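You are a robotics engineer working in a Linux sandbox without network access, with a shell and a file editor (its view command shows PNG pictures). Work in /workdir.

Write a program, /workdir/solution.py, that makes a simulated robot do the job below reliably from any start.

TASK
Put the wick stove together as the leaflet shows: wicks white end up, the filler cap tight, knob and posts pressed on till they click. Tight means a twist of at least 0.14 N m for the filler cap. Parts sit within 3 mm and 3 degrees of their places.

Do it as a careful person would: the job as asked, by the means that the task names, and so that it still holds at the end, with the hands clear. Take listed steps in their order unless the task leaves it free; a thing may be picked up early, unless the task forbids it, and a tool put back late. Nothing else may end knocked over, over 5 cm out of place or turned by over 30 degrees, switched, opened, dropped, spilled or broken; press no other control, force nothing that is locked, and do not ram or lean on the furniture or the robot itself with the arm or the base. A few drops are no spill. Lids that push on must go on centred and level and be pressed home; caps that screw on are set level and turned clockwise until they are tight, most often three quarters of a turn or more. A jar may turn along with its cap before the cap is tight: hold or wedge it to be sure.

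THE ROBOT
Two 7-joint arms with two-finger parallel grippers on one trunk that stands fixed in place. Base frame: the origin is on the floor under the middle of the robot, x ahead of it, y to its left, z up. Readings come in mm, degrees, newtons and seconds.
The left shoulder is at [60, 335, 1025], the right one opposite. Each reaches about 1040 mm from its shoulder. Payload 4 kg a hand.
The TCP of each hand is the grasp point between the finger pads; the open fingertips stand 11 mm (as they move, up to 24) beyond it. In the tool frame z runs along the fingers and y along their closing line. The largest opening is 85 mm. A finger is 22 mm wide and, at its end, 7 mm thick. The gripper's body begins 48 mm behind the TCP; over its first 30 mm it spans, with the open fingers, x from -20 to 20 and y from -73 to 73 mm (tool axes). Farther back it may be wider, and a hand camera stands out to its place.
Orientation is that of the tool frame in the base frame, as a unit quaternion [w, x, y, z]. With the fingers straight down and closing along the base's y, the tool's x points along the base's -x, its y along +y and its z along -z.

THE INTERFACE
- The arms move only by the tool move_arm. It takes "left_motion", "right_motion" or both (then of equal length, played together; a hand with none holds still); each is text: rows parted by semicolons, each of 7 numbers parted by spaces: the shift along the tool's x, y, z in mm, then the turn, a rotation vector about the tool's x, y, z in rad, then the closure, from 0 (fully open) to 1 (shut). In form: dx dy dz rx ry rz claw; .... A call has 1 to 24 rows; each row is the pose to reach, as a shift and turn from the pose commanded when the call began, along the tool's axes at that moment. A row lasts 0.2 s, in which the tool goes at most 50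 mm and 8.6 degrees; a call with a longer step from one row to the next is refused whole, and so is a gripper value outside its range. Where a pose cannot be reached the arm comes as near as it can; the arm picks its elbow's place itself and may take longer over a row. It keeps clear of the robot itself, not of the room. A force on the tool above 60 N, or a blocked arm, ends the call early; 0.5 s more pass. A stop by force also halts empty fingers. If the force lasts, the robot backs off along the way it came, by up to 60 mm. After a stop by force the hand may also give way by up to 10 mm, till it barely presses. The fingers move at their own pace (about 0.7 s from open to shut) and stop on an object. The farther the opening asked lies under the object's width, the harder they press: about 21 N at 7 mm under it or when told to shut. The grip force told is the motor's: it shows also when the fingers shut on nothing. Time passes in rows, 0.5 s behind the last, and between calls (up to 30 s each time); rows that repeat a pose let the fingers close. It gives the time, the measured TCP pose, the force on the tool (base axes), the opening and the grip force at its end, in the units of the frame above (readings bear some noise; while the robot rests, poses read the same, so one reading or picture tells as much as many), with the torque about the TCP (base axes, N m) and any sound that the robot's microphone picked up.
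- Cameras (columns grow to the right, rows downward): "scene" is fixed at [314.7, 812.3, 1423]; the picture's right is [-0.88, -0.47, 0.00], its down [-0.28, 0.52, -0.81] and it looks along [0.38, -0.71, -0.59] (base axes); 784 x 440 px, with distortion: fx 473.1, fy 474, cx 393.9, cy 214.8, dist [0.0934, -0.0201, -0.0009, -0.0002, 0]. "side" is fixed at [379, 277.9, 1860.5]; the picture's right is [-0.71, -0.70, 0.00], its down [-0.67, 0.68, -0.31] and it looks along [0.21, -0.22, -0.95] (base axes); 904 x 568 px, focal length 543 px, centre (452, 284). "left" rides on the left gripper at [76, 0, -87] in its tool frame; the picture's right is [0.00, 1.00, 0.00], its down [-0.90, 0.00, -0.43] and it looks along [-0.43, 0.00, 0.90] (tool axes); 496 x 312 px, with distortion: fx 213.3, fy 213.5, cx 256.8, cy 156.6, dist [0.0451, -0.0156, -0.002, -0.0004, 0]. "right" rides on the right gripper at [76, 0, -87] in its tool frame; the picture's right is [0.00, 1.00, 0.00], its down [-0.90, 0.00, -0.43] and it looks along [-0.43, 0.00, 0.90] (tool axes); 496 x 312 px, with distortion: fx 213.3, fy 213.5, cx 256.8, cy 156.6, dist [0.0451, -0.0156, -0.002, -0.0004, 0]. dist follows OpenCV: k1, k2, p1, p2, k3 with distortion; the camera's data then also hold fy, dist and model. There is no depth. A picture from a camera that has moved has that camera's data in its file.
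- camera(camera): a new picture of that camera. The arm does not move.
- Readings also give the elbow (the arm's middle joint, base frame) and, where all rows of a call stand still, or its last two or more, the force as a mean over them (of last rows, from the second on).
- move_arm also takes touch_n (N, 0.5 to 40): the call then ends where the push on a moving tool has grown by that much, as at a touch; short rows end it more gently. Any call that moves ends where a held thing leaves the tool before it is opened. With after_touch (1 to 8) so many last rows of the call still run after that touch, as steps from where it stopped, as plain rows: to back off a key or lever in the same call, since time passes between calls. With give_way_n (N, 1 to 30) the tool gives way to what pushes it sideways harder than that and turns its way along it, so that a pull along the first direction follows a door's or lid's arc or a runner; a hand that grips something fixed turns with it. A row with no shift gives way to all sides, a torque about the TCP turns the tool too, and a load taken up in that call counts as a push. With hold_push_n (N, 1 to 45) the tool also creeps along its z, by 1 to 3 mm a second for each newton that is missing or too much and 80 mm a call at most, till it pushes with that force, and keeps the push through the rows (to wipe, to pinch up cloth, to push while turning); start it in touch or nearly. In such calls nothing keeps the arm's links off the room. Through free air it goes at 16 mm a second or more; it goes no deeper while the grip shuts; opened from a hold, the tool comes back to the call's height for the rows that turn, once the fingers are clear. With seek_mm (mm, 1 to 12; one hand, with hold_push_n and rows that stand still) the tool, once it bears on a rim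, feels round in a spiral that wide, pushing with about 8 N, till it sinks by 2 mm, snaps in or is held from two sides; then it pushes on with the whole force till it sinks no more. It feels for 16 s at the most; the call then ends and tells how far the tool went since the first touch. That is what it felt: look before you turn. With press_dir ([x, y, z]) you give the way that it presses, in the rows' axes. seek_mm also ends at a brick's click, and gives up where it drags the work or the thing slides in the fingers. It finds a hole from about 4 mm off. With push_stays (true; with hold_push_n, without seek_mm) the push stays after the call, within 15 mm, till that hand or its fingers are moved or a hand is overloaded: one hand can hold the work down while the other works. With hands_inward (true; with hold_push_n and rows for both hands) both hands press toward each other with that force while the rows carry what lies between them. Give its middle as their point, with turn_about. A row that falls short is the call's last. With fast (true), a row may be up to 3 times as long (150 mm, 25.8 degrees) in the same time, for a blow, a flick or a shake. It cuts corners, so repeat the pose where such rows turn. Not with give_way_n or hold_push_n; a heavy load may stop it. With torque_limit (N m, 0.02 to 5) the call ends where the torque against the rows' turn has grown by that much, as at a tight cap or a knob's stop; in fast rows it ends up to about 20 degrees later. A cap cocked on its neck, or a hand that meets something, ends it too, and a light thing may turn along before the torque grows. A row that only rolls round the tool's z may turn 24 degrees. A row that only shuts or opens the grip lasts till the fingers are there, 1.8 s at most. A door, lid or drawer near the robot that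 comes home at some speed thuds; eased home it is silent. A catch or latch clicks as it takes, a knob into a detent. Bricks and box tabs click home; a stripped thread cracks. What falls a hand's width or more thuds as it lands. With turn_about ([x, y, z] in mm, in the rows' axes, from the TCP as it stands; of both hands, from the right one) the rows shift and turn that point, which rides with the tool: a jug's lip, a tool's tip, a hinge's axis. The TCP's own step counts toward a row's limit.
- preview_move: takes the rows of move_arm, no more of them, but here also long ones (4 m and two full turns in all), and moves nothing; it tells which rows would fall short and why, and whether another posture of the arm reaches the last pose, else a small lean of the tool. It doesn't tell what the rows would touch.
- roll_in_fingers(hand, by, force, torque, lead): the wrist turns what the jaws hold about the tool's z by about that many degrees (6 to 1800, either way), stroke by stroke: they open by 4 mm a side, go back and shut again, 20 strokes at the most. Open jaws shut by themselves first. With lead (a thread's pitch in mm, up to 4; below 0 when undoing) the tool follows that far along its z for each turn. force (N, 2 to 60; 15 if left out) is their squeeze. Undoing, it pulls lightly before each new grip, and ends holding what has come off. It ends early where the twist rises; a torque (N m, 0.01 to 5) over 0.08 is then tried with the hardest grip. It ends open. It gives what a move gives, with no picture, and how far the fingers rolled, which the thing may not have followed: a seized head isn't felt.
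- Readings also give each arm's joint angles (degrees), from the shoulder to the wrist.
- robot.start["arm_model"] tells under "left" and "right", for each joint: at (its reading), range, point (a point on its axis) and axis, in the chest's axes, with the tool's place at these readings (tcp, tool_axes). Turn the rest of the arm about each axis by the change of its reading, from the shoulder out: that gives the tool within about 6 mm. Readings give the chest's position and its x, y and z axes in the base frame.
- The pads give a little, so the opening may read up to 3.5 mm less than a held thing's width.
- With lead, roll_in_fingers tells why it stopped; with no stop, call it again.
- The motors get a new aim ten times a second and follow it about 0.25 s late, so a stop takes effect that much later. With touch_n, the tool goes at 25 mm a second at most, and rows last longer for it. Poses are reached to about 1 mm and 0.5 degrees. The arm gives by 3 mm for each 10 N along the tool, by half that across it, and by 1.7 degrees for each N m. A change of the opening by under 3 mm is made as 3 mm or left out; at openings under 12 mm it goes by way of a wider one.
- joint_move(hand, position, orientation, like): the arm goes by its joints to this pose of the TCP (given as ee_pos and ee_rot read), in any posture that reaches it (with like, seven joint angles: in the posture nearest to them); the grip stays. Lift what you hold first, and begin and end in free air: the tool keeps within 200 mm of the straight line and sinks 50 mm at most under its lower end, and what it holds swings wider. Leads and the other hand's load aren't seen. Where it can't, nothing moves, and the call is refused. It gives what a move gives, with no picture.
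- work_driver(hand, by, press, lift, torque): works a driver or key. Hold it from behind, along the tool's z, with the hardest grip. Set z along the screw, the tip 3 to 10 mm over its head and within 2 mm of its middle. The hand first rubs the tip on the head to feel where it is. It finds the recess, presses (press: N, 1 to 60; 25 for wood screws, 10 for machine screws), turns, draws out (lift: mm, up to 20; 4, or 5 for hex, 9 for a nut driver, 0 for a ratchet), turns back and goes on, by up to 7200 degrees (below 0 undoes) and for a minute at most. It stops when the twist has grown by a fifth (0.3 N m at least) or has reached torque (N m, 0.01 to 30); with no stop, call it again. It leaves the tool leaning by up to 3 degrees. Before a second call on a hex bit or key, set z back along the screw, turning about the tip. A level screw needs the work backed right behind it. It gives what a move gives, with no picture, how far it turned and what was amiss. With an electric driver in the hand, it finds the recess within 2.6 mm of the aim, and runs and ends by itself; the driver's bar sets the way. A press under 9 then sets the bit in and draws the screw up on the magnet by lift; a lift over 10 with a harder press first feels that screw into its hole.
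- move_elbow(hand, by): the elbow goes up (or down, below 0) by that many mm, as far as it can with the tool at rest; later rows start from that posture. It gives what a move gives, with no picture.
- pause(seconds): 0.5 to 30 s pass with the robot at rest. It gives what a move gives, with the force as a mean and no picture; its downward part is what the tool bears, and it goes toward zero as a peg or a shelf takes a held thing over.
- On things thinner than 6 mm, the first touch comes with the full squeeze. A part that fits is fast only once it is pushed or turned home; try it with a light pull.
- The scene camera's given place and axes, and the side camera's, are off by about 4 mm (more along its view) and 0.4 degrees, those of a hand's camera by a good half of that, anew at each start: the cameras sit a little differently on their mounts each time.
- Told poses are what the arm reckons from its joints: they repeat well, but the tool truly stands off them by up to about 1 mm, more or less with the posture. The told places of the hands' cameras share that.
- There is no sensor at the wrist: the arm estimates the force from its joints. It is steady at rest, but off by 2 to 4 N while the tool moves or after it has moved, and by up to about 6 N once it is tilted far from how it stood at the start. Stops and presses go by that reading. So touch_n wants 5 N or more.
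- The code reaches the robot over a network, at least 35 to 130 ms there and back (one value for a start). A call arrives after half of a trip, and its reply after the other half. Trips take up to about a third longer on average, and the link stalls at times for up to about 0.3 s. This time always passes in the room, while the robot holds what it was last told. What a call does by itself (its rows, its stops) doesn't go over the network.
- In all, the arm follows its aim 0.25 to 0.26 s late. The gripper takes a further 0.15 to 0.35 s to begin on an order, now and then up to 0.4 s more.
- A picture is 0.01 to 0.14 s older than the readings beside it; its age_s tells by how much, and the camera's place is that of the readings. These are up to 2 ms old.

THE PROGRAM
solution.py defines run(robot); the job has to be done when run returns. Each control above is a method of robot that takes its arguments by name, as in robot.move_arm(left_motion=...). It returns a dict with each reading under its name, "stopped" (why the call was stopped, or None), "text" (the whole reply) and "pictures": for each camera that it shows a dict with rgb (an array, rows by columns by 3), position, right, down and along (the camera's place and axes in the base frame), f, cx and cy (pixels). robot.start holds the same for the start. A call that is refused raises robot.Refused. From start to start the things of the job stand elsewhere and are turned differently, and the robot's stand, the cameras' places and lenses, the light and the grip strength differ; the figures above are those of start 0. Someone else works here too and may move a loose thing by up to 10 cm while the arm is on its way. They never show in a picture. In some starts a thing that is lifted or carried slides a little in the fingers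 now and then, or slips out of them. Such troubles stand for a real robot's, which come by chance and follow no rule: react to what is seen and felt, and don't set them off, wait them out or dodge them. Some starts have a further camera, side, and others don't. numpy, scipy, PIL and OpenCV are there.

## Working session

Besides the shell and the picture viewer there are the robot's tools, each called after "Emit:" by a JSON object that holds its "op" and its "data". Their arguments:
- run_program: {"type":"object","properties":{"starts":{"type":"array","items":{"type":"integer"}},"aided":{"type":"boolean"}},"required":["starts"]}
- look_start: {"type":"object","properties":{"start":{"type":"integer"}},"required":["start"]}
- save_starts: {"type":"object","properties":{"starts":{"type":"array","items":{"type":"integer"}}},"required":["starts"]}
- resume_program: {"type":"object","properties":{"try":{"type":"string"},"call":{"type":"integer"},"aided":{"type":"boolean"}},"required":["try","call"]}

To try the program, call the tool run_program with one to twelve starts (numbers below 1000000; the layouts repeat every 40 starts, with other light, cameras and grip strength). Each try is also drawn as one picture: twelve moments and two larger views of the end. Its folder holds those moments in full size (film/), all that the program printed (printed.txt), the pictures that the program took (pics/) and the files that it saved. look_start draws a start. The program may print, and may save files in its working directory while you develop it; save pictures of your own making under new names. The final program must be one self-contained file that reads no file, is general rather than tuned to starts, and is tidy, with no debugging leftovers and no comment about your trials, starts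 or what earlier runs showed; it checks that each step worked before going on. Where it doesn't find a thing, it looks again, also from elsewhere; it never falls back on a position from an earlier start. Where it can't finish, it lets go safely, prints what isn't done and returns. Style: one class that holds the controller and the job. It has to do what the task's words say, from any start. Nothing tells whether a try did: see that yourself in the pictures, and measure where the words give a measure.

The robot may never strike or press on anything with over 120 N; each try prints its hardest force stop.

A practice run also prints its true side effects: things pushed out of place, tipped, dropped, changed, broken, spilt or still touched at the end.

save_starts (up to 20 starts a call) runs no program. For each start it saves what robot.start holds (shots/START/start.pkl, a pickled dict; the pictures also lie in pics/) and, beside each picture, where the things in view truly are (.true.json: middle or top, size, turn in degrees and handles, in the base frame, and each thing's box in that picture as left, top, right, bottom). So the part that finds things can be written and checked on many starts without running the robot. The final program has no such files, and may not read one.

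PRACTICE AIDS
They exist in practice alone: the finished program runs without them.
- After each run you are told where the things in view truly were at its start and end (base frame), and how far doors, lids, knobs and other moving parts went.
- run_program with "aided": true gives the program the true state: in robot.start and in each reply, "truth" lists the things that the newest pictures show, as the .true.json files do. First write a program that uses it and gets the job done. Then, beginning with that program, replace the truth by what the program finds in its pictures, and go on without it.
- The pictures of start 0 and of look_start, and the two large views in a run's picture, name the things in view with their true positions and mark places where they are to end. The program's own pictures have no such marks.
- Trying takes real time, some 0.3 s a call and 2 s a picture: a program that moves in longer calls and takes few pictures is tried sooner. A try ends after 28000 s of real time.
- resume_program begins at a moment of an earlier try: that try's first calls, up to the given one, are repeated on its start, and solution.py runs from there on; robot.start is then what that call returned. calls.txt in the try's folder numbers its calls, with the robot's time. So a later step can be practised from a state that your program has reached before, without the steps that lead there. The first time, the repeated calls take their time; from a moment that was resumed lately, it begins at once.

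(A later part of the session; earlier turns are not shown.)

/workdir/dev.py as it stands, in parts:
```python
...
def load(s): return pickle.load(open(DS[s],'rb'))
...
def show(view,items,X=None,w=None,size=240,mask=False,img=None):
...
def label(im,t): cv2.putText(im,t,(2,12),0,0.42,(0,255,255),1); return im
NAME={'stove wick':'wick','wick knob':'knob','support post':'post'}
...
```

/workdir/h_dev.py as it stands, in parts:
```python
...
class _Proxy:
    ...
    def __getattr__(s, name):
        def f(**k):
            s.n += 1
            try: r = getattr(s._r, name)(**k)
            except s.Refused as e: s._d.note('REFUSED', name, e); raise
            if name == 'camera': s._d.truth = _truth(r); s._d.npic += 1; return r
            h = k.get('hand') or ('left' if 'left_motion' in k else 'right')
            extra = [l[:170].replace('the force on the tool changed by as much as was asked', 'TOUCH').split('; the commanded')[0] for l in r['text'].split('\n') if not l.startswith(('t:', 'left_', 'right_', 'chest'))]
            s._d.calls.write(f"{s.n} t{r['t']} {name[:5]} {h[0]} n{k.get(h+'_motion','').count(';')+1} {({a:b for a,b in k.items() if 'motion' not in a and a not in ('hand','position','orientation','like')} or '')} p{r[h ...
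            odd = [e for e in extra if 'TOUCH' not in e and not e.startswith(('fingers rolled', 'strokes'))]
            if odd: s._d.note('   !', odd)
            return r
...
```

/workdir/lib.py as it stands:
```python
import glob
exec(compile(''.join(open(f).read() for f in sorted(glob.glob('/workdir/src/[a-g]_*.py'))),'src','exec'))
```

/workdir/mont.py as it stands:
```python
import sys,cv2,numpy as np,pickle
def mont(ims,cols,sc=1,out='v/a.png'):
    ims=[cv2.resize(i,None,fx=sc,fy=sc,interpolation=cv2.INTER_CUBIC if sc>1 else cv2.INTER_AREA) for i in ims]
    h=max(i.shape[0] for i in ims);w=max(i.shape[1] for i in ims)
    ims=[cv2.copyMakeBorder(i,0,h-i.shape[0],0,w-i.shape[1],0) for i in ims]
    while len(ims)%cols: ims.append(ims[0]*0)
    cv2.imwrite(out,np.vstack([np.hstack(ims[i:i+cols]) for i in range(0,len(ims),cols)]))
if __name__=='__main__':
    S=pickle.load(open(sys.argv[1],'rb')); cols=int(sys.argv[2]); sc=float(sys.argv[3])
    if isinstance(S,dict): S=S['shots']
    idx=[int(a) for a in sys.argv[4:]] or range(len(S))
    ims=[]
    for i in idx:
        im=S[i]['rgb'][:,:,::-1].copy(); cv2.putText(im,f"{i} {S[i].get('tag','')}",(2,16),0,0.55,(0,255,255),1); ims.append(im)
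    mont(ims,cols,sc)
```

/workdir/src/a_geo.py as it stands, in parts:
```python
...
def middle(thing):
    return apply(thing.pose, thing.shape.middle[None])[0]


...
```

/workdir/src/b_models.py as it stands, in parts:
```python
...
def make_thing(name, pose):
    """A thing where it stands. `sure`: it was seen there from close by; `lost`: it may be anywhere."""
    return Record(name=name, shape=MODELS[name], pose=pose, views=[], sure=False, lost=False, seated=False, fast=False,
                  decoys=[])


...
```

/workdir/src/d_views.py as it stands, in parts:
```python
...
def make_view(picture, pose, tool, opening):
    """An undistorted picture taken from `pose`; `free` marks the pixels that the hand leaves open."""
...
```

Emit:
{"op": "run_program", "data": {"starts": [1], "aided": true}}

```text
start 1: the program ran to its end; ended at 1821 s after 723 calls; force stops 0; side effects: none; picture: runs/017_start1/film.png
truly, at the start (base frame, mm): stove wick middle [434.0, 270.0, 774.0], turned -90.0 degrees; stove wick middle [434.0, 234.0, 774.0], turned -90.0 degrees; stove wick middle [434.0, 198.0, 774.0], turned -90.0 degrees; stove wick middle [434.0, 162.0, 774.0], turned -90.0 degrees; stove wick middle [474.0, 270.0, 774.0], turned -90.0 degrees; stove wick middle [474.0, 234.0, 774.0], turned -90.0 degrees; stove wick middle [474.0, 198.0, 774.0], turned -90.0 degrees; stove wick middle [474.0, 162.0, 774.0], turned -90.0 degrees; inner chimney middle [446.0, -44.0, 784.0], turned 94.0 degrees; outer chimney middle [621.0, -219.0, 787.0], turned 115.0 degrees; heat shield middle [649.0, -398.0, 794.0], turned 12.0 degrees; flame spreader middle [492.0, -446.0, 755.0], turned 140.0 degrees; pan support middle [668.0, 243.0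, 752.0], turned 111.0 degrees; filler cap middle [404.0, 408.0, 750.0], turned -47.0 degrees; wick knob middle [456.0, 52.0, 750.0], turned -168.0 degrees; support post middle [554.0, -330.0, 824.0], turned -90.0 degrees
truly, at the end (base frame, mm): stove wick middle [434.0, 270.0, 774.0], turned -90.0 degrees; stove wick middle [434.0, 234.0, 774.0], turned -90.0 degrees; stove wick middle [434.0, 197.0, 774.0], turned -90.0 degrees; stove wick middle [423.0, 188.0, 771.0], turned 174.0 degrees; stove wick middle [474.0, 270.0, 774.0], turned -90.0 degrees; stove wick middle [474.0, 234.0, 774.0], turned -90.0 degrees; stove wick middle [474.0, 198.0, 774.0], turned -90.0 degrees; stove wick middle [648.0, -6.0, 836.0], turned 68.0 degrees; inner chimney middle [446.0, -44.0, 784.0], turned 94.0 degrees; outer chimney middle [621.0, -219.0, 787.0], turned 115.0 degrees; heat shield middle [649.0, -398.0, 794.0], turned 12.0 degrees; flame spreader middle [492.0, -446.0, 755.0], turned 140.0 degrees; pan support middle [668.0, 243.0, 752.0], turned 111.0 degrees; filler cap middle [564.0, 62.0, 834.0], turned 157.0 degrees; wick knob middle [566.0, -105.0, 839.0], turned 120.0 degrees; support post middle [554.0, -330.0, 824.0], turned -90.0 degrees
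knob: it doesn't click.
knob: it doesn't click.
knob: it doesn't click.
knob: it doesn't click.
knob: it doesn't click.
knob: the arm didn't get there.
wick: it slipped out of the fingers.
wick: it doesn't go onto its seat.
wick: it doesn't go onto its seat.
wick: it is no longer in its place.
wick: it doesn't go onto its seat.
wick: there is no way to take it.
wick: there is no way to take it.
wick: there is no way to take it.
Stopped: the wick could not be fitted.
Not done: wick, wick, wick, wick, wick, wick, wick, inner chimney, flame spreader, outer chimney, heat shield, post, post, post, pan support.
```

```bash
cd /workdir; wc -l src/*; cut -c1-220 runs/017_start1/log.txt | head -120
```

```text
  155 src/a_geo.py
  140 src/b_models.py
   55 src/c_robot.py
  137 src/d_views.py
  219 src/e_search.py
  178 src/f_plan.py
  548 src/g_job.py
 1432 total
3/0    ! ["left joints allow a turn about the tool's z of: [230.0, -190.0]"]
5/1    ! ["left joints allow a turn about the tool's z of: [210.0, -180.0]"]
7/2    ! ["left joints allow a turn about the tool's z of: [240.0, -180.0]"]
9/3    ! ["left joints allow a turn about the tool's z of: [150.0, -200.0]"]
11/3    ! ["right joints allow a turn about the tool's z of: [200.0, -220.0]"]
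13/4    ! ["right joints allow a turn about the tool's z of: [190.0, -200.0]"]
15/5    ! ["right joints allow a turn about the tool's z of: [160.0, -240.0]"]
17/6    ! ["right joints allow a turn about the tool's z of: [180.0, -260.0]"]
19/7    ! ["right joints allow a turn about the tool's z of: [200.0, -150.0]"]
21/7    ! ["left joints allow a turn about the tool's z of: [260.0, -170.0]"]
23/8    ! ["left joints allow a turn about the tool's z of: [250.0, -220.0]"]
25/9    ! ["left joints allow a turn about the tool's z of: [140.0, -340.0]"]
27/10    ! ["left joints allow a turn about the tool's z of: [150.0, -200.0]"]
29/10    ! ["right joints allow a turn about the tool's z of: [210.0, -210.0]"]
31/11    ! ["right joints allow a turn about the tool's z of: [150.0, -300.0]"]
32/12 take_stock S[613.1 -20.1 743. ] yaw-0.0 wick b[-158.7  236.    12.5] post b[ -59.5 -333.5   17.2] heat s[  35.5 -377.3   51.7] pan su[ 54.1 262.6   8.8] outer [   7.2 -198.2   42.2] inner [-167.2  -24.1   41.1] fla
33/12    ! ["right joints allow a turn about the tool's z of: [120.0, -300.0]"]
34/12    ! ["right joints allow a turn about the tool's z of: [120.0, -300.0]"]
36/13    ! ["right joints allow a turn about the tool's z of: [120.0, -300.0]"]
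37/13    ! ["right joints allow a turn about the tool's z of: [250.0, -170.0]"]
38/13    ! ["right joints allow a turn about the tool's z of: [250.0, -170.0]"]
39/14  locate knob [-157.7   72.1    8.2] T0 {'search': 0.55, 'ev': 0.0} err[-0.6  0.   1.3] T0/0
39/14  plan knob right c1.0 w26/42 pitch0 at[ 0.   0.  29.2] drop0
40/14    ! ["right joints allow a turn about the tool's z of: [250.0, -170.0]"]
41/14    ! ["right joints allow a turn about the tool's z of: [290.0, -140.0]"]
42/14    ! ["right joints allow a turn about the tool's z of: [290.0, -140.0]"]
44/15    ! ["right joints allow a turn about the tool's z of: [290.0, -140.0]"]
45/15    ! ["right joints allow a turn about the tool's z of: [290.0, -140.0]"]
46/15    ! ["right joints allow a turn about the tool's z of: [290.0, -140.0]"]
46/15  pick ev0.39 moved[ 0.  -0.  -0.4] w25.6 f27.6 err[-0.6 -0.   0.8] T0/0
47/15    ! ["right joints allow a turn about the tool's z of: [290.0, -140.0]"]
48/15    ! ["right joints allow a turn about the tool's z of: [230.0, -190.0]"]
49/15    ! ["right joints allow a turn about the tool's z of: [230.0, -190.0]"]
50/15    ! ["right joints allow a turn about the tool's z of: [230.0, -190.0]"]
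51/16    sight hold[-0.  -0.   0.4]r[ 0.  -0.2  0. ] stove[-0.  -0.1 -1. ]r[0.1 0.  0. ] err[-1.1  0.2  0. ] T1/1
52/16    ! ["right joints allow a turn about the tool's z of: [230.0, -190.0]"]
53/16    ! ["right joints allow a turn about the tool's z of: [230.0, -190.0]"]
53/16  insert h1.5 F[-0.4, -1.6, 2.1]
54/16    ! ["right joints allow a turn about the tool's z of: [230.0, -190.0]"]
54/16  press False F[-3.4, -3.5, 17.3]
55/16    ! ["right joints allow a turn about the tool's z of: [230.0, -190.0]"]
56/16    ! ["right joints allow a turn about the tool's z of: [230.0, -190.0]"]
57/16    ! ["right joints allow a turn about the tool's z of: [230.0, -190.0]"]
58/17  confirm ev0.35 misfit0.16 err[-1.4 -0.1 -0.8] T0/0
59/17    ! ["right joints allow a turn about the tool's z of: [230.0, -190.0]"]
60/17    ! ["right joints allow a turn about the tool's z of: [230.0, -190.0]"]
61/17    ! ["right joints allow a turn about the tool's z of: [230.0, -200.0]"]
62/17    ! ["right joints allow a turn about the tool's z of: [230.0, -200.0]"]
63/17    ! ["right joints allow a turn about the tool's z of: [230.0, -200.0]"]
64/17    ! ["right joints allow a turn about the tool's z of: [230.0, -200.0]"]
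64/17   press False F[-4.1, -5.6, 16.4]
65/17    ! ["right joints allow a turn about the tool's z of: [230.0, -200.0]"]
66/17    ! ["right joints allow a turn about the tool's z of: [230.0, -200.0]"]
67/17    ! ["right joints allow a turn about the tool's z of: [230.0, -200.0]"]
67/17 TROUBLE secure>press_from_above it doesn't click {'search': 0.55, 'ev': 0.35, 'h': np.float64(1.5)}
68/17    ! ["right joints allow a turn about the tool's z of: [200.0, -150.0]"]
70/17    ! ["left joints allow a turn about the tool's z of: [230.0, -190.0]"]
72/18    ! ["left joints allow a turn about the tool's z of: [210.0, -180.0]"]
74/19    ! ["left joints allow a turn about the tool's z of: [240.0, -150.0]"]
76/20    ! ["left joints allow a turn about the tool's z of: [150.0, -200.0]"]
78/20    ! ["right joints allow a turn about the tool's z of: [200.0, -220.0]"]
80/21    ! ["right joints allow a turn about the tool's z of: [190.0, -200.0]"]
82/22    ! ["right joints allow a turn about the tool's z of: [160.0, -240.0]"]
84/23    ! ["right joints allow a turn about the tool's z of: [170.0, -230.0]"]
86/24    ! ["right joints allow a turn about the tool's z of: [310.0, -120.0]"]
87/25  locate knob [-47.8 -83.2  96.8] T0 {'search': 0.53, 'ev': 0.51, 'h': np.float64(1.5)} err[-0.8 -0.3 -0.2] T0/0 cpu25
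88/25    ! ["right joints allow a turn about the tool's z of: [240.0, -180.0]"]
89/25    ! ["right joints allow a turn about the tool's z of: [240.0, -180.0]"]
90/25    ! ["right joints allow a turn about the tool's z of: [240.0, -180.0]"]
91/25    ! ["right joints allow a turn about the tool's z of: [240.0, -180.0]"]
92/25    ! ["right joints allow a turn about the tool's z of: [240.0, -180.0]"]
92/25   press False F[-5.3, -3.5, 15.4]
93/25    ! ["right joints allow a turn about the tool's z of: [240.0, -180.0]"]
94/25    ! ["right joints allow a turn about the tool's z of: [240.0, -180.0]"]
95/25    ! ["right joints allow a turn about the tool's z of: [240.0, -180.0]"]
95/25 TROUBLE secure>press_from_above it doesn't click {'search': 0.53, 'ev': 0.51, 'h': np.float64(1.5)}
96/25    ! ["right joints allow a turn about the tool's z of: [200.0, -150.0]"]
98/25    ! ["left joints allow a turn about the tool's z of: [180.0, -190.0]"]
100/26    ! ["left joints allow a turn about the tool's z of: [210.0, -180.0]"]
102/27    ! ["left joints allow a turn about the tool's z of: [240.0, -190.0]"]
104/28    ! ["left joints allow a turn about the tool's z of: [150.0, -200.0]"]
106/28    ! ["right joints allow a turn about the tool's z of: [200.0, -220.0]"]
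108/29    ! ["right joints allow a turn about the tool's z of: [190.0, -200.0]"]
110/30    ! ["right joints allow a turn about the tool's z of: [160.0, -240.0]"]
112/31    ! ["right joints allow a turn about the tool's z of: [170.0, -230.0]"]
114/32    ! ["right joints allow a turn about the tool's z of: [310.0, -120.0]"]
115/33  locate knob [-47.7 -83.1  97.1] T0 {'search': 0.54, 'ev': 0.51, 'h': np.float64(1.5)} err[-0.6 -0.2  0.1] T0/0 cpu25
116/33    ! ["right joints allow a turn about the tool's z of: [270.0, -150.0]"]
117/33    ! ["right joints allow a turn about the tool's z of: [270.0, -160.0]"]
118/33    ! ["right joints allow a turn about the tool's z of: [270.0, -160.0]"]
119/33    ! ["right joints allow a turn about the tool's z of: [270.0, -160.0]"]
120/33    ! ["right joints allow a turn about the tool's z of: [270.0, -160.0]"]
120/33   press False F[-6.0, -2.2, 17.8]
121/33    ! ["right joints allow a turn about the tool's z of: [270.0, -160.0]"]
122/33    ! ["right joints allow a turn about the tool's z of: [270.0, -160.0]"]
123/33    ! ["right joints allow a turn about the tool's z of: [270.0, -150.0]"]
123/33 TROUBLE secure>press_from_above it doesn't click {'search': 0.54, 'ev': 0.51, 'h': np.float64(1.5)}
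124/33    ! ["right joints allow a turn about the tool's z of: [200.0, -150.0]"]
126/33    ! ["left joints allow a turn about the tool's z of: [230.0, -190.0]"]
128/34    ! ["left joints allow a turn about the tool's z of: [210.0, -180.0]"]
130/35    ! ["left joints allow a turn about the tool's z of: [240.0, -190.0]"]
132/36    ! ["left joints allow a turn about the tool's z of: [150.0, -200.0]"]
134/36    ! ["right joints allow a turn about the tool's z of: [200.0, -220.0]"]
136/37    ! ["right joints allow a turn about the tool's z of: [190.0, -200.0]"]
138/38    ! ["right joints allow a turn about the tool's z of: [160.0, -240.0]"]
140/39    ! ["right joints allow a turn about the tool's z of: [170.0, -230.0]"]
142/40    ! ["right joints allow a turn about the tool's z of: [310.0, -120.0]"]
143/41  locate knob [-47.5 -82.9  96.7] T0 {'search': 0.53, 'ev': 0.5, 'h': np.float64(1.5)} err[-0.5 -0.  -0.3] T0/0 cpu25
144/41    ! ["right joints allow a turn about the tool's z of: [230.0, -190.0]"]
145/41    ! ["right joints allow a turn about the tool's z of: [230.0, -200.0]"]
146/41    ! ["right joints allow a turn about the tool's z of: [230.0, -200.0]"]
147/41    ! ["right joints allow a turn about the tool's z of: [230.0, -200.0]"]
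148/41    ! ["right joints allow a turn about the tool's z of: [230.0, -200.0]"]
148/41   press False F[-6.0, -6.2, 15.6]
149/41    ! ["right joints allow a turn about the tool's z of: [230.0, -200.0]"]
150/41    ! ["right joints allow a turn about the tool's z of: [230.0, -200.0]"]
151/41    ! ["right joints allow a turn about the tool's z of: [230.0, -190.0]"]
151/41 TROUBLE secure>press_from_above it doesn't click {'search': 0.53, 'ev': 0.5, 'h': np.float64(1.5)}
152/41    ! ["right joints allow a turn about the tool's z of: [200.0, -150.0]"]
154/41    ! ["left joints allow a turn about the tool's z of: [230.0, -190.0]"]
```

View /workdir/runs/017_start1/film.png

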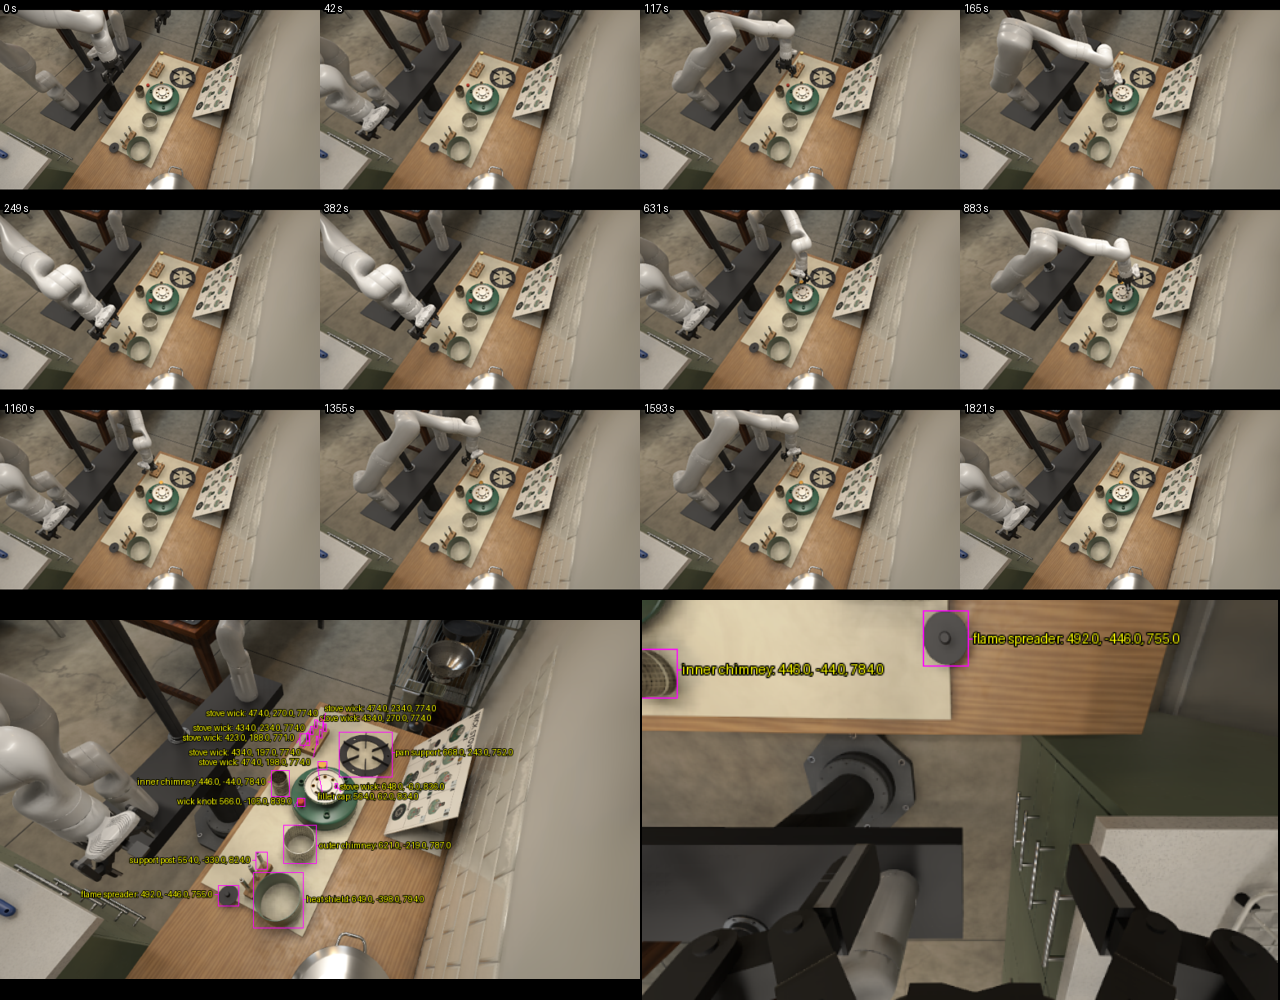

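```bash
cd /workdir; sed -i "s/if not l.startswith(('t:', 'left_', 'right_', 'chest'))\]/if not l.startswith(('t:', 'left_', 'right_', 'chest', 'left joints', 'right joints'))]/" h_dev.py; grep -v "joints allow a turn about the tool's z of: \[[-0-9., ]*\]\"\]$" runs/017_start1/log.txt | sed -n '22,200p' | cut -c1-200 | grep -v "knob\|press"; echo;  sed -E 's/\["(left|right) joints allow[^"]*"/[/' runs/017_start1/moves.txt | grep -v '^#.*!' | sed -n '/^52 t/,/^67 t/p' | cut -c1-170
```

```text
204/57    ! ["right joints allow a turn about the tool's z of: [230.0, -190.0]", 'heard: snap']
235/67  locate filler cap [-208.4  427.9    7.3] T2 {'search': 0.27, 'ev': 0.0, 'h': np.float64(1.5)} err[ 0.5 -0.3  0.4] T2/0
235/67  plan filler cap left c1.2 w30/46 pitch15 at[-2.6  4.5 28.3] drop0
242/68  pick ev0.3 moved[-0.  -0.  -0.2] w29.6 f27.8 err[ 0.5 -0.3  0.2] T2/0
247/69    sight hold[-0.1 -0.   0.2]r[-0.   0.3  0. ] stove[ 1.1  0.6 -0.9]r[-0.   0.   0.1] err[ 0.7  0.  -0.1] T0/2
249/70    sight hold[-0.1  0.   0.2]r[-0.  0.  0.] stove[ 1.2  0.4 -0.8]r[-0.   0.   0.1] err[ 0.3 -0.7  0.5] T0/2
251/70  insert h0.1 F[-0.6, 0.1, 0.4]
254/71  confirm ev0.25 misfit0.18 err[-0.6  0.1  0.6] T0/0
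312/72    ! ['stopped: the twist at the wrist rose to the torque asked for']
315/72    ! ['stopped: the twist at the wrist rose to the torque asked for']
318/72    ! ['stopped: the twist at the wrist rose to the torque asked for']
322/73   confirm ev0.22 misfit2.25 err[-0.4  0.1  0.3] T0/0
322/73  tighten done
336/79  plan wick right c1.2 w7.6/23.6 pitch15 at[ 0.  -3.9 69.6] drop10
342/80  pick ev0.22 moved[-0.9  0.7 -0. ] w8.0 f28.1 err[-0.6  0.5  1. ] T0/0
347/81    sight hold[ 3.  -0.4  0.7]r[0.4 2.4 0.1] stove[ 0.3  0.3 -0.3]r[ 0.  -0.  -0.1] err[ 1.   1.7 -0. ] T2/0
349/82    sight hold[2.4 0.3 0.4]r[-0.3  2.3 -0. ] stove[ 0.3  0.3 -0.3]r[ 0. -0. -0.] err[2.8 1.5 0.6] T2/2
351/83    sight hold[2.7 0.1 0.4]r[-0.   2.5 -0. ] stove[ 0.3  0.3 -0.3]r[ 0. -0. -0.] err[3.6 2.8 1. ] T3/4
354/83    ! ["right joints allow a turn about the tool's z of: [190.0, -200.0]", 'the right tool went since the first touch: [1.2, 1.8, -1.4]']
354/83   seek from h44.5
356/84    sight hold[ 0.6  0.1 -0. ]r[-0.1  0.8 -0. ] stove[ 0.5  0.1 -0.4]r[ 0.  -0.  -0.1] err[ 3.6  1.8 -0.5] T1/7
358/85    sight hold[4.2 0.1 0.2]r[-0.1  4.1 -0. ] stove[ 0.4  0.3 -0.3]r[ 0.  -0.  -0.1] err[ 5.5  3.6 -1. ] T4/8
360/86    sight hold[ 2.4 -0.2  0. ]r[ 0.2  2.3 -0. ] stove[ 0.4  0.3 -0.4]r[ 0.  -0.  -0.1] err[ 6.7  3.4 -1. ] T2/11
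363/86    ! ["right joints allow a turn about the tool's z of: [190.0, -190.0]", 'the right tool went since the first touch: [5.8, -2.9, -8.4]', 'stopped in row 1 (right hand): it sank and bears again
363/86   seek from h51.3
365/87    sight hold[ 3.3 -0.2 -0.3]r[ 0.2  3.3 -0. ] stove[ 0.5  0.4 -0.4]r[ 0. -0. -0.] err[ 7.4  4.6 -0.9] T3/12
367/88    sight hold[ 1.7  0.3 -0.2]r[-0.3  1.7  0. ] stove[ 0.5  0.6 -0.4]r[ 0. -0. -0.] err[ 7.3  5.2 -1.3] T2/15
369/89    sight hold[ 3.4  0.2 -0.4]r[-0.2  3.   0. ] stove[ 0.5  0.4 -0.5]r[ 0. -0.  0.] err[ 8.7  6.  -1.5] T3/17
372/89    ! ['right hand out of reach, approached as far as the arm can: row 1 (row 1: joint 4 at its end (1 is at the shoulder); short by 0.0 mm and 0.0 degrees)', "right joints allow a turn about th
372/89 TROUBLE bring>insert>seek it slipped out of the fingers {'search': 0.27, 'ev': 0.22, 'h': np.float64(50.6)}
376/91   find_in_holes False {'search': 0.27, 'ev': 0.04, 'h': np.float64(50.6)}
396/99  locate wick [ 34.6  -1.8 114.1] T90 {'search': 0.48, 'ev': 0.14, 'h': np.float64(50.6)} err[-1.4  1.1  1.1] T90/84 cpu38
396/99  plan wick left c6.3 w7.6/16.6 pitch45 at[ 0.  19.6 64.3] drop18
403/100  pick ev0.29 moved[ 1.7 -1.  -2.9] w8.0 f27.9 err[-0.6  0.2 -0.4] T88/84
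409/101    sight hold[ 0.5 -0.4  0.3]r[ 0.3  0.2 -0.2] stove[ 2.2 -1.2  0.3]r[-0.   0.1  0. ] err[ 0.1 -0.6 -0.5] T1/4
411/102    sight hold[ 1.1 -0.2 -0.9]r[ 0.1  1.4 -0.1] stove[ 2.3 -1.6 -0.1]r[-0.  0.  0.] err[-0.2 -0.6 -1.4] T1/5
414/102    ! ["left joints allow a turn about the tool's z of: [300.0, -110.0]", 'the left tool went since the first touch: [-0.4, 0.5, -2.7]', 'stopped in row 1 (left hand): it sank and bears again, 
414/102   seek from h42.0
414/102  insert h6.6 F[1.4, 0.0, 2.3]
417/103  confirm ev0.19 misfit0.29 err[0.4 0.6 0.2] T0/0
417/103  plan wick left c1.4 w7.6/23.6 pitch15 at[ 0.  -5.1 74. ] drop10
425/104  pick ev0.32 moved[-0.3 -0.6 -0.1] w8.0 f28.0 err[ 0.2 -0.6  0.9] T0/0
430/105    sight hold[ 1.9 -0.2 -0.1]r[ 0.1  1.3 -0. ] stove[-0.3 -1.4 -0. ]r[0.  0.  0.5] err[0.6 1.2 0.7] T1/0
432/106    sight hold[ 1.2 -0.  -0.3]r[-0.   1.1  0. ] stove[-0.3 -1.4 -0.1]r[0.  0.  0.5] err[0.8 1.4 1. ] T2/1
434/107    sight hold[ 3.  -0.1 -1. ]r[ 0.   2.8 -0. ] stove[-0.1 -1.5 -0.3]r[0.  0.  0.5] err[1.5 3.5 0.6] T3/3
437/107    ! ["left joints allow a turn about the tool's z of: [290.0, -100.0]", 'the left tool went since the first touch: [1.1, 2.0, -2.5]']
437/107   seek from h44.7
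439/108    sight hold[-3.4 -0.2  0.2]r[ 0.2 -2.  -0. ] stove[-0.1 -1.5 -0.2]r[0.  0.  0.5] err[ 0.2  1.8 -1.5] T2/7
441/109    sight hold[ 2.4 -0.  -0.9]r[0.  2.3 0. ] stove[-0.1 -1.4 -0.2]r[0.  0.  0.5] err[ 0.4  2.8 -1. ] T3/5
443/110    sight hold[ 2.2  0.  -0.8]r[-0.   2.1  0. ] stove[-0.2 -1.5  0. ]r[0.  0.  0.5] err[ 0.9  4.3 -1.3] T2/7
446/110    ! ["left joints allow a turn about the tool's z of: [290.0, -100.0]", 'the left tool went since the first touch: [1.1, 2.0, -2.0]']
446/110   seek from h42.6
448/111    sight hold[-0.4 -0.1 -0.8]r[ 0.   0.8 -0. ] stove[-0.2 -1.7 -0.1]r[0.  0.  0.5] err[ 0.6  2.1 -1.6] T1/8
450/112    sight hold[ 2.2  0.  -0.9]r[-0.1  2.2  0. ] stove[-0.  -1.5 -0.1]r[0.  0.  0.5] err[ 1.4  4.2 -2. ] T3/9
452/113    sight hold[ 2.8 -0.1 -1.2]r[ 0.1  2.6 -0. ] stove[-0.  -1.5 -0.2]r[0.  0.  0.5] err[ 1.3  5.1 -3. ] T3/11
455/113    ! ["left joints allow a turn about the tool's z of: [290.0, -100.0]", 'the left tool went since the first touch: [4.3, 3.0, -8.3]', 'stopped in row 1 (left hand): it sank and bears again, o
455/113   seek from h49.2
455/113 TROUBLE bring>insert it doesn't go onto its seat {'search': 0.48, 'ev': 0.32, 'h': np.float64(40.6)}
469/115   find_in_holes True {'search': 0.48, 'ev': 0.3, 'h': np.float64(40.6)}
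469/115  locate wick [-178.4  182.4   32. ] T0 {'search': 0.48, 'ev': 0.3, 'h': np.float64(40.6)} err[ 0.7 -0.7  1. ] T0/0
469/115  plan wick left c1.4 w7.6/23.6 pitch15 at[ 0.  -5.1 74. ] drop10
476/116  pick ev0.3 moved[-0.1  0.  -0.1] w7.6 f28.0 err[ 0.6 -0.7  0.9] T0/0
481/117    sight hold[ 1.3 -0.2 -0.1]r[ 0.2  1.  -0. ] stove[ 0.2 -1.5 -0.1]r[0.  0.  0.5] err[0.6 0.6 0.5] T1/0
483/118    sight hold[ 1.5  0.1 -0.4]r[-0.   1.4  0. ] stove[ 0.1 -1.5  0.1]r[0.  0.  0.5] err[1.  1.9 0. ] T2/1
485/119    sight hold[ 3.1 -0.1 -1. ]r[ 0.1  2.8 -0. ] stove[-0.  -1.5 -0.2]r[0.  0.  0.5] err[ 1.3  3.3 -0.1] T3/2
488/119    ! ["left joints allow a turn about the tool's z of: [290.0, -100.0]", 'the left tool went since the first touch: [2.0, -0.8, -2.1]']
488/119   seek from h44.2
490/120    sight hold[ 1.  -0.1 -1.5]r[ 0.1  2.3 -0. ] stove[-0.1 -1.6 -0.1]r[0.  0.  0.5] err[ 0.8  2.3 -0.7] T2/5
492/121    sight hold[ 0.7 -0.  -0.4]r[0.  0.8 0. ] stove[ 0.1 -1.8 -0.1]r[0.  0.  0.5] err[ 1.5  2.6 -0.7] T1/6
494/122    sight hold[ 3.1 -0.1 -1.2]r[ 0.   2.9 -0. ] stove[ 0.1 -1.5 -0.1]r[0.  0.  0.5] err[ 2.   4.9 -1.6] T3/8
497/122    ! ["left joints allow a turn about the tool's z of: [290.0, -100.0]", 'the left tool went since the first touch: [2.1, 0.1, -1.5]']
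497/122   seek from h42.8
499/123    sight hold[-1.8 -0.1 -0.5]r[ 0.1 -0.2 -0. ] stove[-0.3 -1.7 -0.2]r[0.  0.  0.5] err[-0.   1.7 -1.3] T0/6
501/124    sight hold[ 2.6 -0.1 -1.2]r[ 0.   2.6 -0. ] stove[-0.1 -1.5 -0.4]r[0.  0.  0.5] err[ 0.9  2.7 -1.5] T3/5
503/125    sight hold[ 2.1 -0.  -1. ]r[-0.   2.1  0. ] stove[-0.  -1.7 -0.3]r[0.  0.  0.5] err[ 1.3  3.8 -1.5] T2/8
506/125    ! ["left joints allow a turn about the tool's z of: [300.0, -100.0]", 'the left tool went since the first touch: [-0.5, -0.4, -0.9]']
506/125   seek from h42.5
506/125 TROUBLE bring>insert it doesn't go onto its seat {'search': 0.48, 'ev': 0.3, 'h': np.float64(41.5)}
510/125 TROUBLE empty_hands>travel the hand met something on its way {'search': 0.48, 'ev': 0.3, 'h': np.float64(41.5)}
520/127   find_in_holes False {'search': 0.48, 'ev': 0.06, 'h': np.float64(41.5)}
540/135  locate wick [-190.9  207.5   28.8] T90 {'search': 0.32, 'ev': 0.04, 'h': np.float64(41.5)} err[-11.8  -9.6  -2.2] T90/0 cpu36
540/135  plan wick none
543/136 TROUBLE bring>lay_aside>pick it is no longer in its place {'search': 0.32, 'ev': 0.11, 'h': np.float64(41.5)}
552/138   find_in_holes False {'search': 0.32, 'ev': 0.04, 'h': np.float64(41.5)}
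574/146  locate wick [-186.6  207.9   55.2] T41 {'search': 0.32, 'ev': 0.05, 'h': np.float64(41.5)} err[-2.5  7.8  9.2] T41/42 cpu35
574/146  plan wick right c1.9 w7.6/23.6 pitch30 at[-3.8 -6.6 68.1] drop18
580/147  pick ev0.28 moved[ 0.4 -0.  -0.9] w8.0 f27.7 err[-2.5  7.5  8.4] T41/42
585/148    sight hold[0.9 0.4 0.2]r[-0.4 -0.7 -0.2] stove[-1.  -0.8 -0.5]r[0.1 0.1 0.2] err[ 4.1 -2.2 11.5] T1/9
587/149    sight hold[-0.6  0.3 -0.3]r[-0.2 -0.6 -0.1] stove[-0.8 -0.8 -0.4]r[0.  0.  0.2] err[ 4.  -1.3 11.7] T0/9
589/150    sight hold[-0.2  0.2 -0.1]r[-0.2 -0.1 -0.1] stove[-0.8 -0.8 -0.4]r[0.1 0.  0.2] err[ 4.6 -1.5 11.7] T0/9
592/150    ! ["right joints allow a turn about the tool's z of: [160.0, -270.0]", 'the right tool went since the first touch: [-0.1, -1.0, -2.0]']
592/150   seek from h51.2
594/151    sight hold[ 1.9 -0.2  0.6]r[ 0.1 -0.2  0.1] stove[-0.9 -0.9 -0.4]r[0.  0.1 0.2] err[ 8.4 -3.2  5.2] T0/15
596/152    sight hold[ 1.3 -0.1  0.6]r[0.1 1.1 0.1] stove[-0.8 -0.9 -0.4]r[0.  0.1 0.2] err[ 8.7 -2.9  5.2] T1/15
598/153    sight hold[ 2.4 -0.2  1.1]r[0.1 2.3 0.1] stove[-0.8 -0.8 -0.3]r[0.  0.  0.2] err[ 9.9 -3.2  5.5] T2/16
601/153    ! ["right joints allow a turn about the tool's z of: [160.0, -270.0]", 'the right tool went since the first touch: [0.8, 1.1, -3.9]']
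601/153   seek from h48.8
603/154    sight hold[1.7 0.1 0.7]r[-0.1  1.4 -0. ] stove[-0.8 -0.7 -0.5]r[0.1 0.  0.2] err[13.4 -3.2  3.5] T1/23
605/155    sight hold[ 2.6 -0.1  1. ]r[ 0.   2.1 -0. ] stove[-0.8 -0.6 -0.5]r[0.1 0.  0.2] err[13.4 -3.2  4.2] T2/21
607/156    sight hold[ 1.6 -0.1  0.5]r[ 0.   1.7 -0. ] stove[-0.9  0.5 -0.5]r[0.2 0.  0.4] err[13.6 -5.4  3.2] T2/20
610/156    ! ["right joints allow a turn about the tool's z of: [160.0, -260.0]", 'the right tool went since the first touch: [2.0, 0.2, -5.9]', 'stopped in row 1 (right hand): it sank and bears again
610/156   seek from h44.8
610/156 TROUBLE bring>insert it doesn't go onto its seat {'search': 0.32, 'ev': 0.28, 'h': np.float64(38.6)}
625/158   find_in_holes False {'search': 0.32, 'ev': 0.08, 'h': np.float64(38.6)}
650/166  locate wick [-191.9  209.4   28.5] T90 {'search': 0.78, 'ev': 0.04, 'h': np.float64(38.6)} err[-1.9  1.3  0.5] T90/90 cpu37
650/166  plan wick none
650/166 TROUBLE bring>lay_aside there is no way to take it {'search': 0.78, 'ev': 0.04, 'h': np.float64(38.6)}
660/168   find_in_holes False {'search': 0.78, 'ev': 0.07, 'h': np.float64(38.6)}
685/176  locate wick [-191.6  209.6   28.7] T90 {'search': 0.78, 'ev': 0.03, 'h': np.float64(38.6)} err[-1.5  1.5  0.7] T90/90 cpu37
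685/176  plan wick none
685/176 TROUBLE bring>lay_aside there is no way to take it {'search': 0.78, 'ev': 0.03, 'h': np.float64(38.6)}
695/178   find_in_holes False {'search': 0.78, 'ev': 0.08, 'h': np.float64(38.6)}
720/186  locate wick [-191.9  209.6   29.2] T87 {'search': 0.78, 'ev': 0.03, 'h': np.float64(38.6)} err[-1.8  1.5  1.2] T87/90 cpu34
720/186  plan wick none
720/186 TROUBLE bring>lay_aside there is no way to take it {'search': 0.78, 'ev': 0.03, 'h': np.float64(38.6)}
723/186 END t1821.0 real1287 cpu458

52 t140.6 move_ r n2  p[565.9, -103.0, 871.9] F[-1.8, -1.3, 0.4] w25.6 f27.9 J[14, 43, -18, 78, 14, 61, 11] []
53 t143.8 move_ r n16 {'touch_n': 7} p[565.5, -103.1, 861.1] F[-0.4, -1.6, 2.1] w25.6 f27.4 J[14, 44, -18, 78, 14, 60, 11] [, 'stopped in row 14 (right hand): TOUCH']
#  insert h1.5 F[-0.4, -1.6, 2.1]
54 t146.8 move_ r n12 {'touch_n': 21} p[565.8, -102.7, 860.8] F[-3.4, -3.5, 17.3] w25.6 f28.3 J[14, 44, -18, 78, 14, 59, 11] []
#  press False F[-3.4, -3.5, 17.3]
55 t147.8 move_ r n2  p[565.8, -102.7, 860.9] F[-1.5, -2.5, 11.1] w25.6 f27.8 J[14, 44, -18, 78, 14, 59, 11] []
56 t149.5 move_ r n2  p[565.6, -102.6, 861.0] F[-0.7, -1.2, 1.1] w34.4 f0.1 J[14, 44, -18, 78, 14, 59, 11] []
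57 t151.3 move_ r n6  p[564.6, -102.9, 899.8] F[1.3, -0.7, 0.8] w34.4 f0.1 J[14, 41, -18, 76, 13, 64, 12] []
#  confirm ev0.35 misfit0.16 err[-1.4 -0.1 -0.8] T0/0
59 t152.4 move_ r n2  p[564.7, -103.1, 902.0] F[1.2, -0.1, 0.3] w34.4 f0.1 J[14, 41, -18, 76, 13, 65, 12] []
60 t153.4 move_ r n2  p[565.1, -103.2, 920.4] F[-0.2, -0.7, -0.6] w0.0 f19.8 J[15, 40, -17, 74, 12, 68, 8] []
61 t156.6 move_ r n13 {'touch_n': 7} p[564.6, -103.5, 874.0] F[1.3, -2.9, -0.8] w0.0 f19.9 J[15, 43, -16, 77, 12, 61, 7] []
62 t157.5 move_ r n2  p[564.7, -103.5, 874.4] F[1.2, -2.8, -0.8] w0.0 f20.0 J[15, 43, -16, 77, 12, 61, 7] []
63 t159.3 move_ r n8 {'touch_n': 7} p[565.0, -103.2, 871.8] F[0.6, -3.1, 0.8] w0.0 f18.1 J[15, 43, -16, 78, 12, 61, 7] [, 'stopped in row 6 (right hand): TOUCH']
64 t162.3 move_ r n12 {'touch_n': 21} p[565.1, -103.3, 871.4] F[-4.1, -5.6, 16.4] w0.0 f17.6 J[15, 43, -16, 78, 13, 61, 7] []
#   press False F[-4.1, -5.6, 16.4]
65 t163.2 move_ r n2  p[564.1, -103.8, 872.3] F[0.9, -2.2, -0.1] w0.0 f20.0 J[15, 43, -16, 77, 12, 62, 7] []
66 t164.2 move_ r n2  p[564.3, -103.8, 872.5] F[0.9, -2.3, -0.2] w0.0 f20.1 J[15, 43, -16, 77, 12, 62, 7] []
67 t165.3 move_ r n3  p[564.9, -102.6, 920.5] F[-0.1, -0.4, -0.3] w0.0 f20.0 J[15, 40, -17, 74, 12, 68, 8] []
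```

```bash
cd /workdir; cat > rv.py <<'E'
from dev import *
import json,os
from PIL import Image
class Run:
    def __init__(s,tag):
        s.dir=sorted(glob.glob(f'runs/{tag}*'))[0]; s.d=pickle.load(open(s.dir+'/rec.pkl','rb'))
        s.files=[f for f in sorted(glob.glob(s.dir+'/pics/*.png'),key=lambda f:int(os.path.basename(f).split('_')[0])) if not os.path.basename(f).startswith('000_')]
        s.rec={r['k']:r for r in s.d['rec']}; s.cache={}
    def pic(s,k):
        f=s.files[k-1]; p=json.load(open(f[:-4]+'.json')); p['rgb']=np.array(Image.open(f).convert('RGB')); return p
    def view(s,k):
        if k not in s.cache:
            r=s.rec[k]; v=make_view(s.pic(k),r['tool']@s.d['mount'][r['hand']],r['tool'],r['opening']); v.white=s.d['white'][r['hand']]; s.cache[k]=v
        return s.cache[k]
    def things(s,k):
        out=[]
        for n,p,seated,lost in s.rec[k]['things']:
            t=make_thing(n,p); t.seated,t.lost=seated,lost; out.append(t)
        return out
    def part(s,k): return s.things(k)[s.rec[k]['part']]
    def true(s,k,t):
        c=[u for u in s.rec[k]['truth'] if NAME.get(u['name'],u['name'])==t.name]
        return min(c,key=lambda u:norm(middle(t)-u['centre'])) if c else None
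    def crop(s,k,w=90,size=260,over=True,X=None):
        t=s.part(k); return label(show(s.view(k),[(t.shape,t.pose)]*over,middle(t) if X is None else X,w,size),f"{k} {s.rec[k]['why'][-1]}")
def sheet(ims,n=6,f='v/a.png'):
    ims=list(ims); ims+=[ims[0]*0]*(-len(ims)%n); cv2.imwrite(f,np.vstack([np.hstack(ims[i:i+n]) for i in range(0,len(ims),n)]))
E
python -c "
from rv import *
R=Run('017'); print(len(R.files),R.files[:2],R.pic(1).keys())
ks=[80,81,101,103,105,117]
sheet([R.crop(k,70,over=o) for o in (False,True) for k in ks])
"
```

```text
186 ['runs/017_start1/pics/007_left.png', 'runs/017_start1/pics/009_left.png'] dict_keys(['position', 'right', 'down', 'along', 'f', 'cx', 'cy', 'fy', 'dist', 'model', 'age_s', 'rgb'])
```

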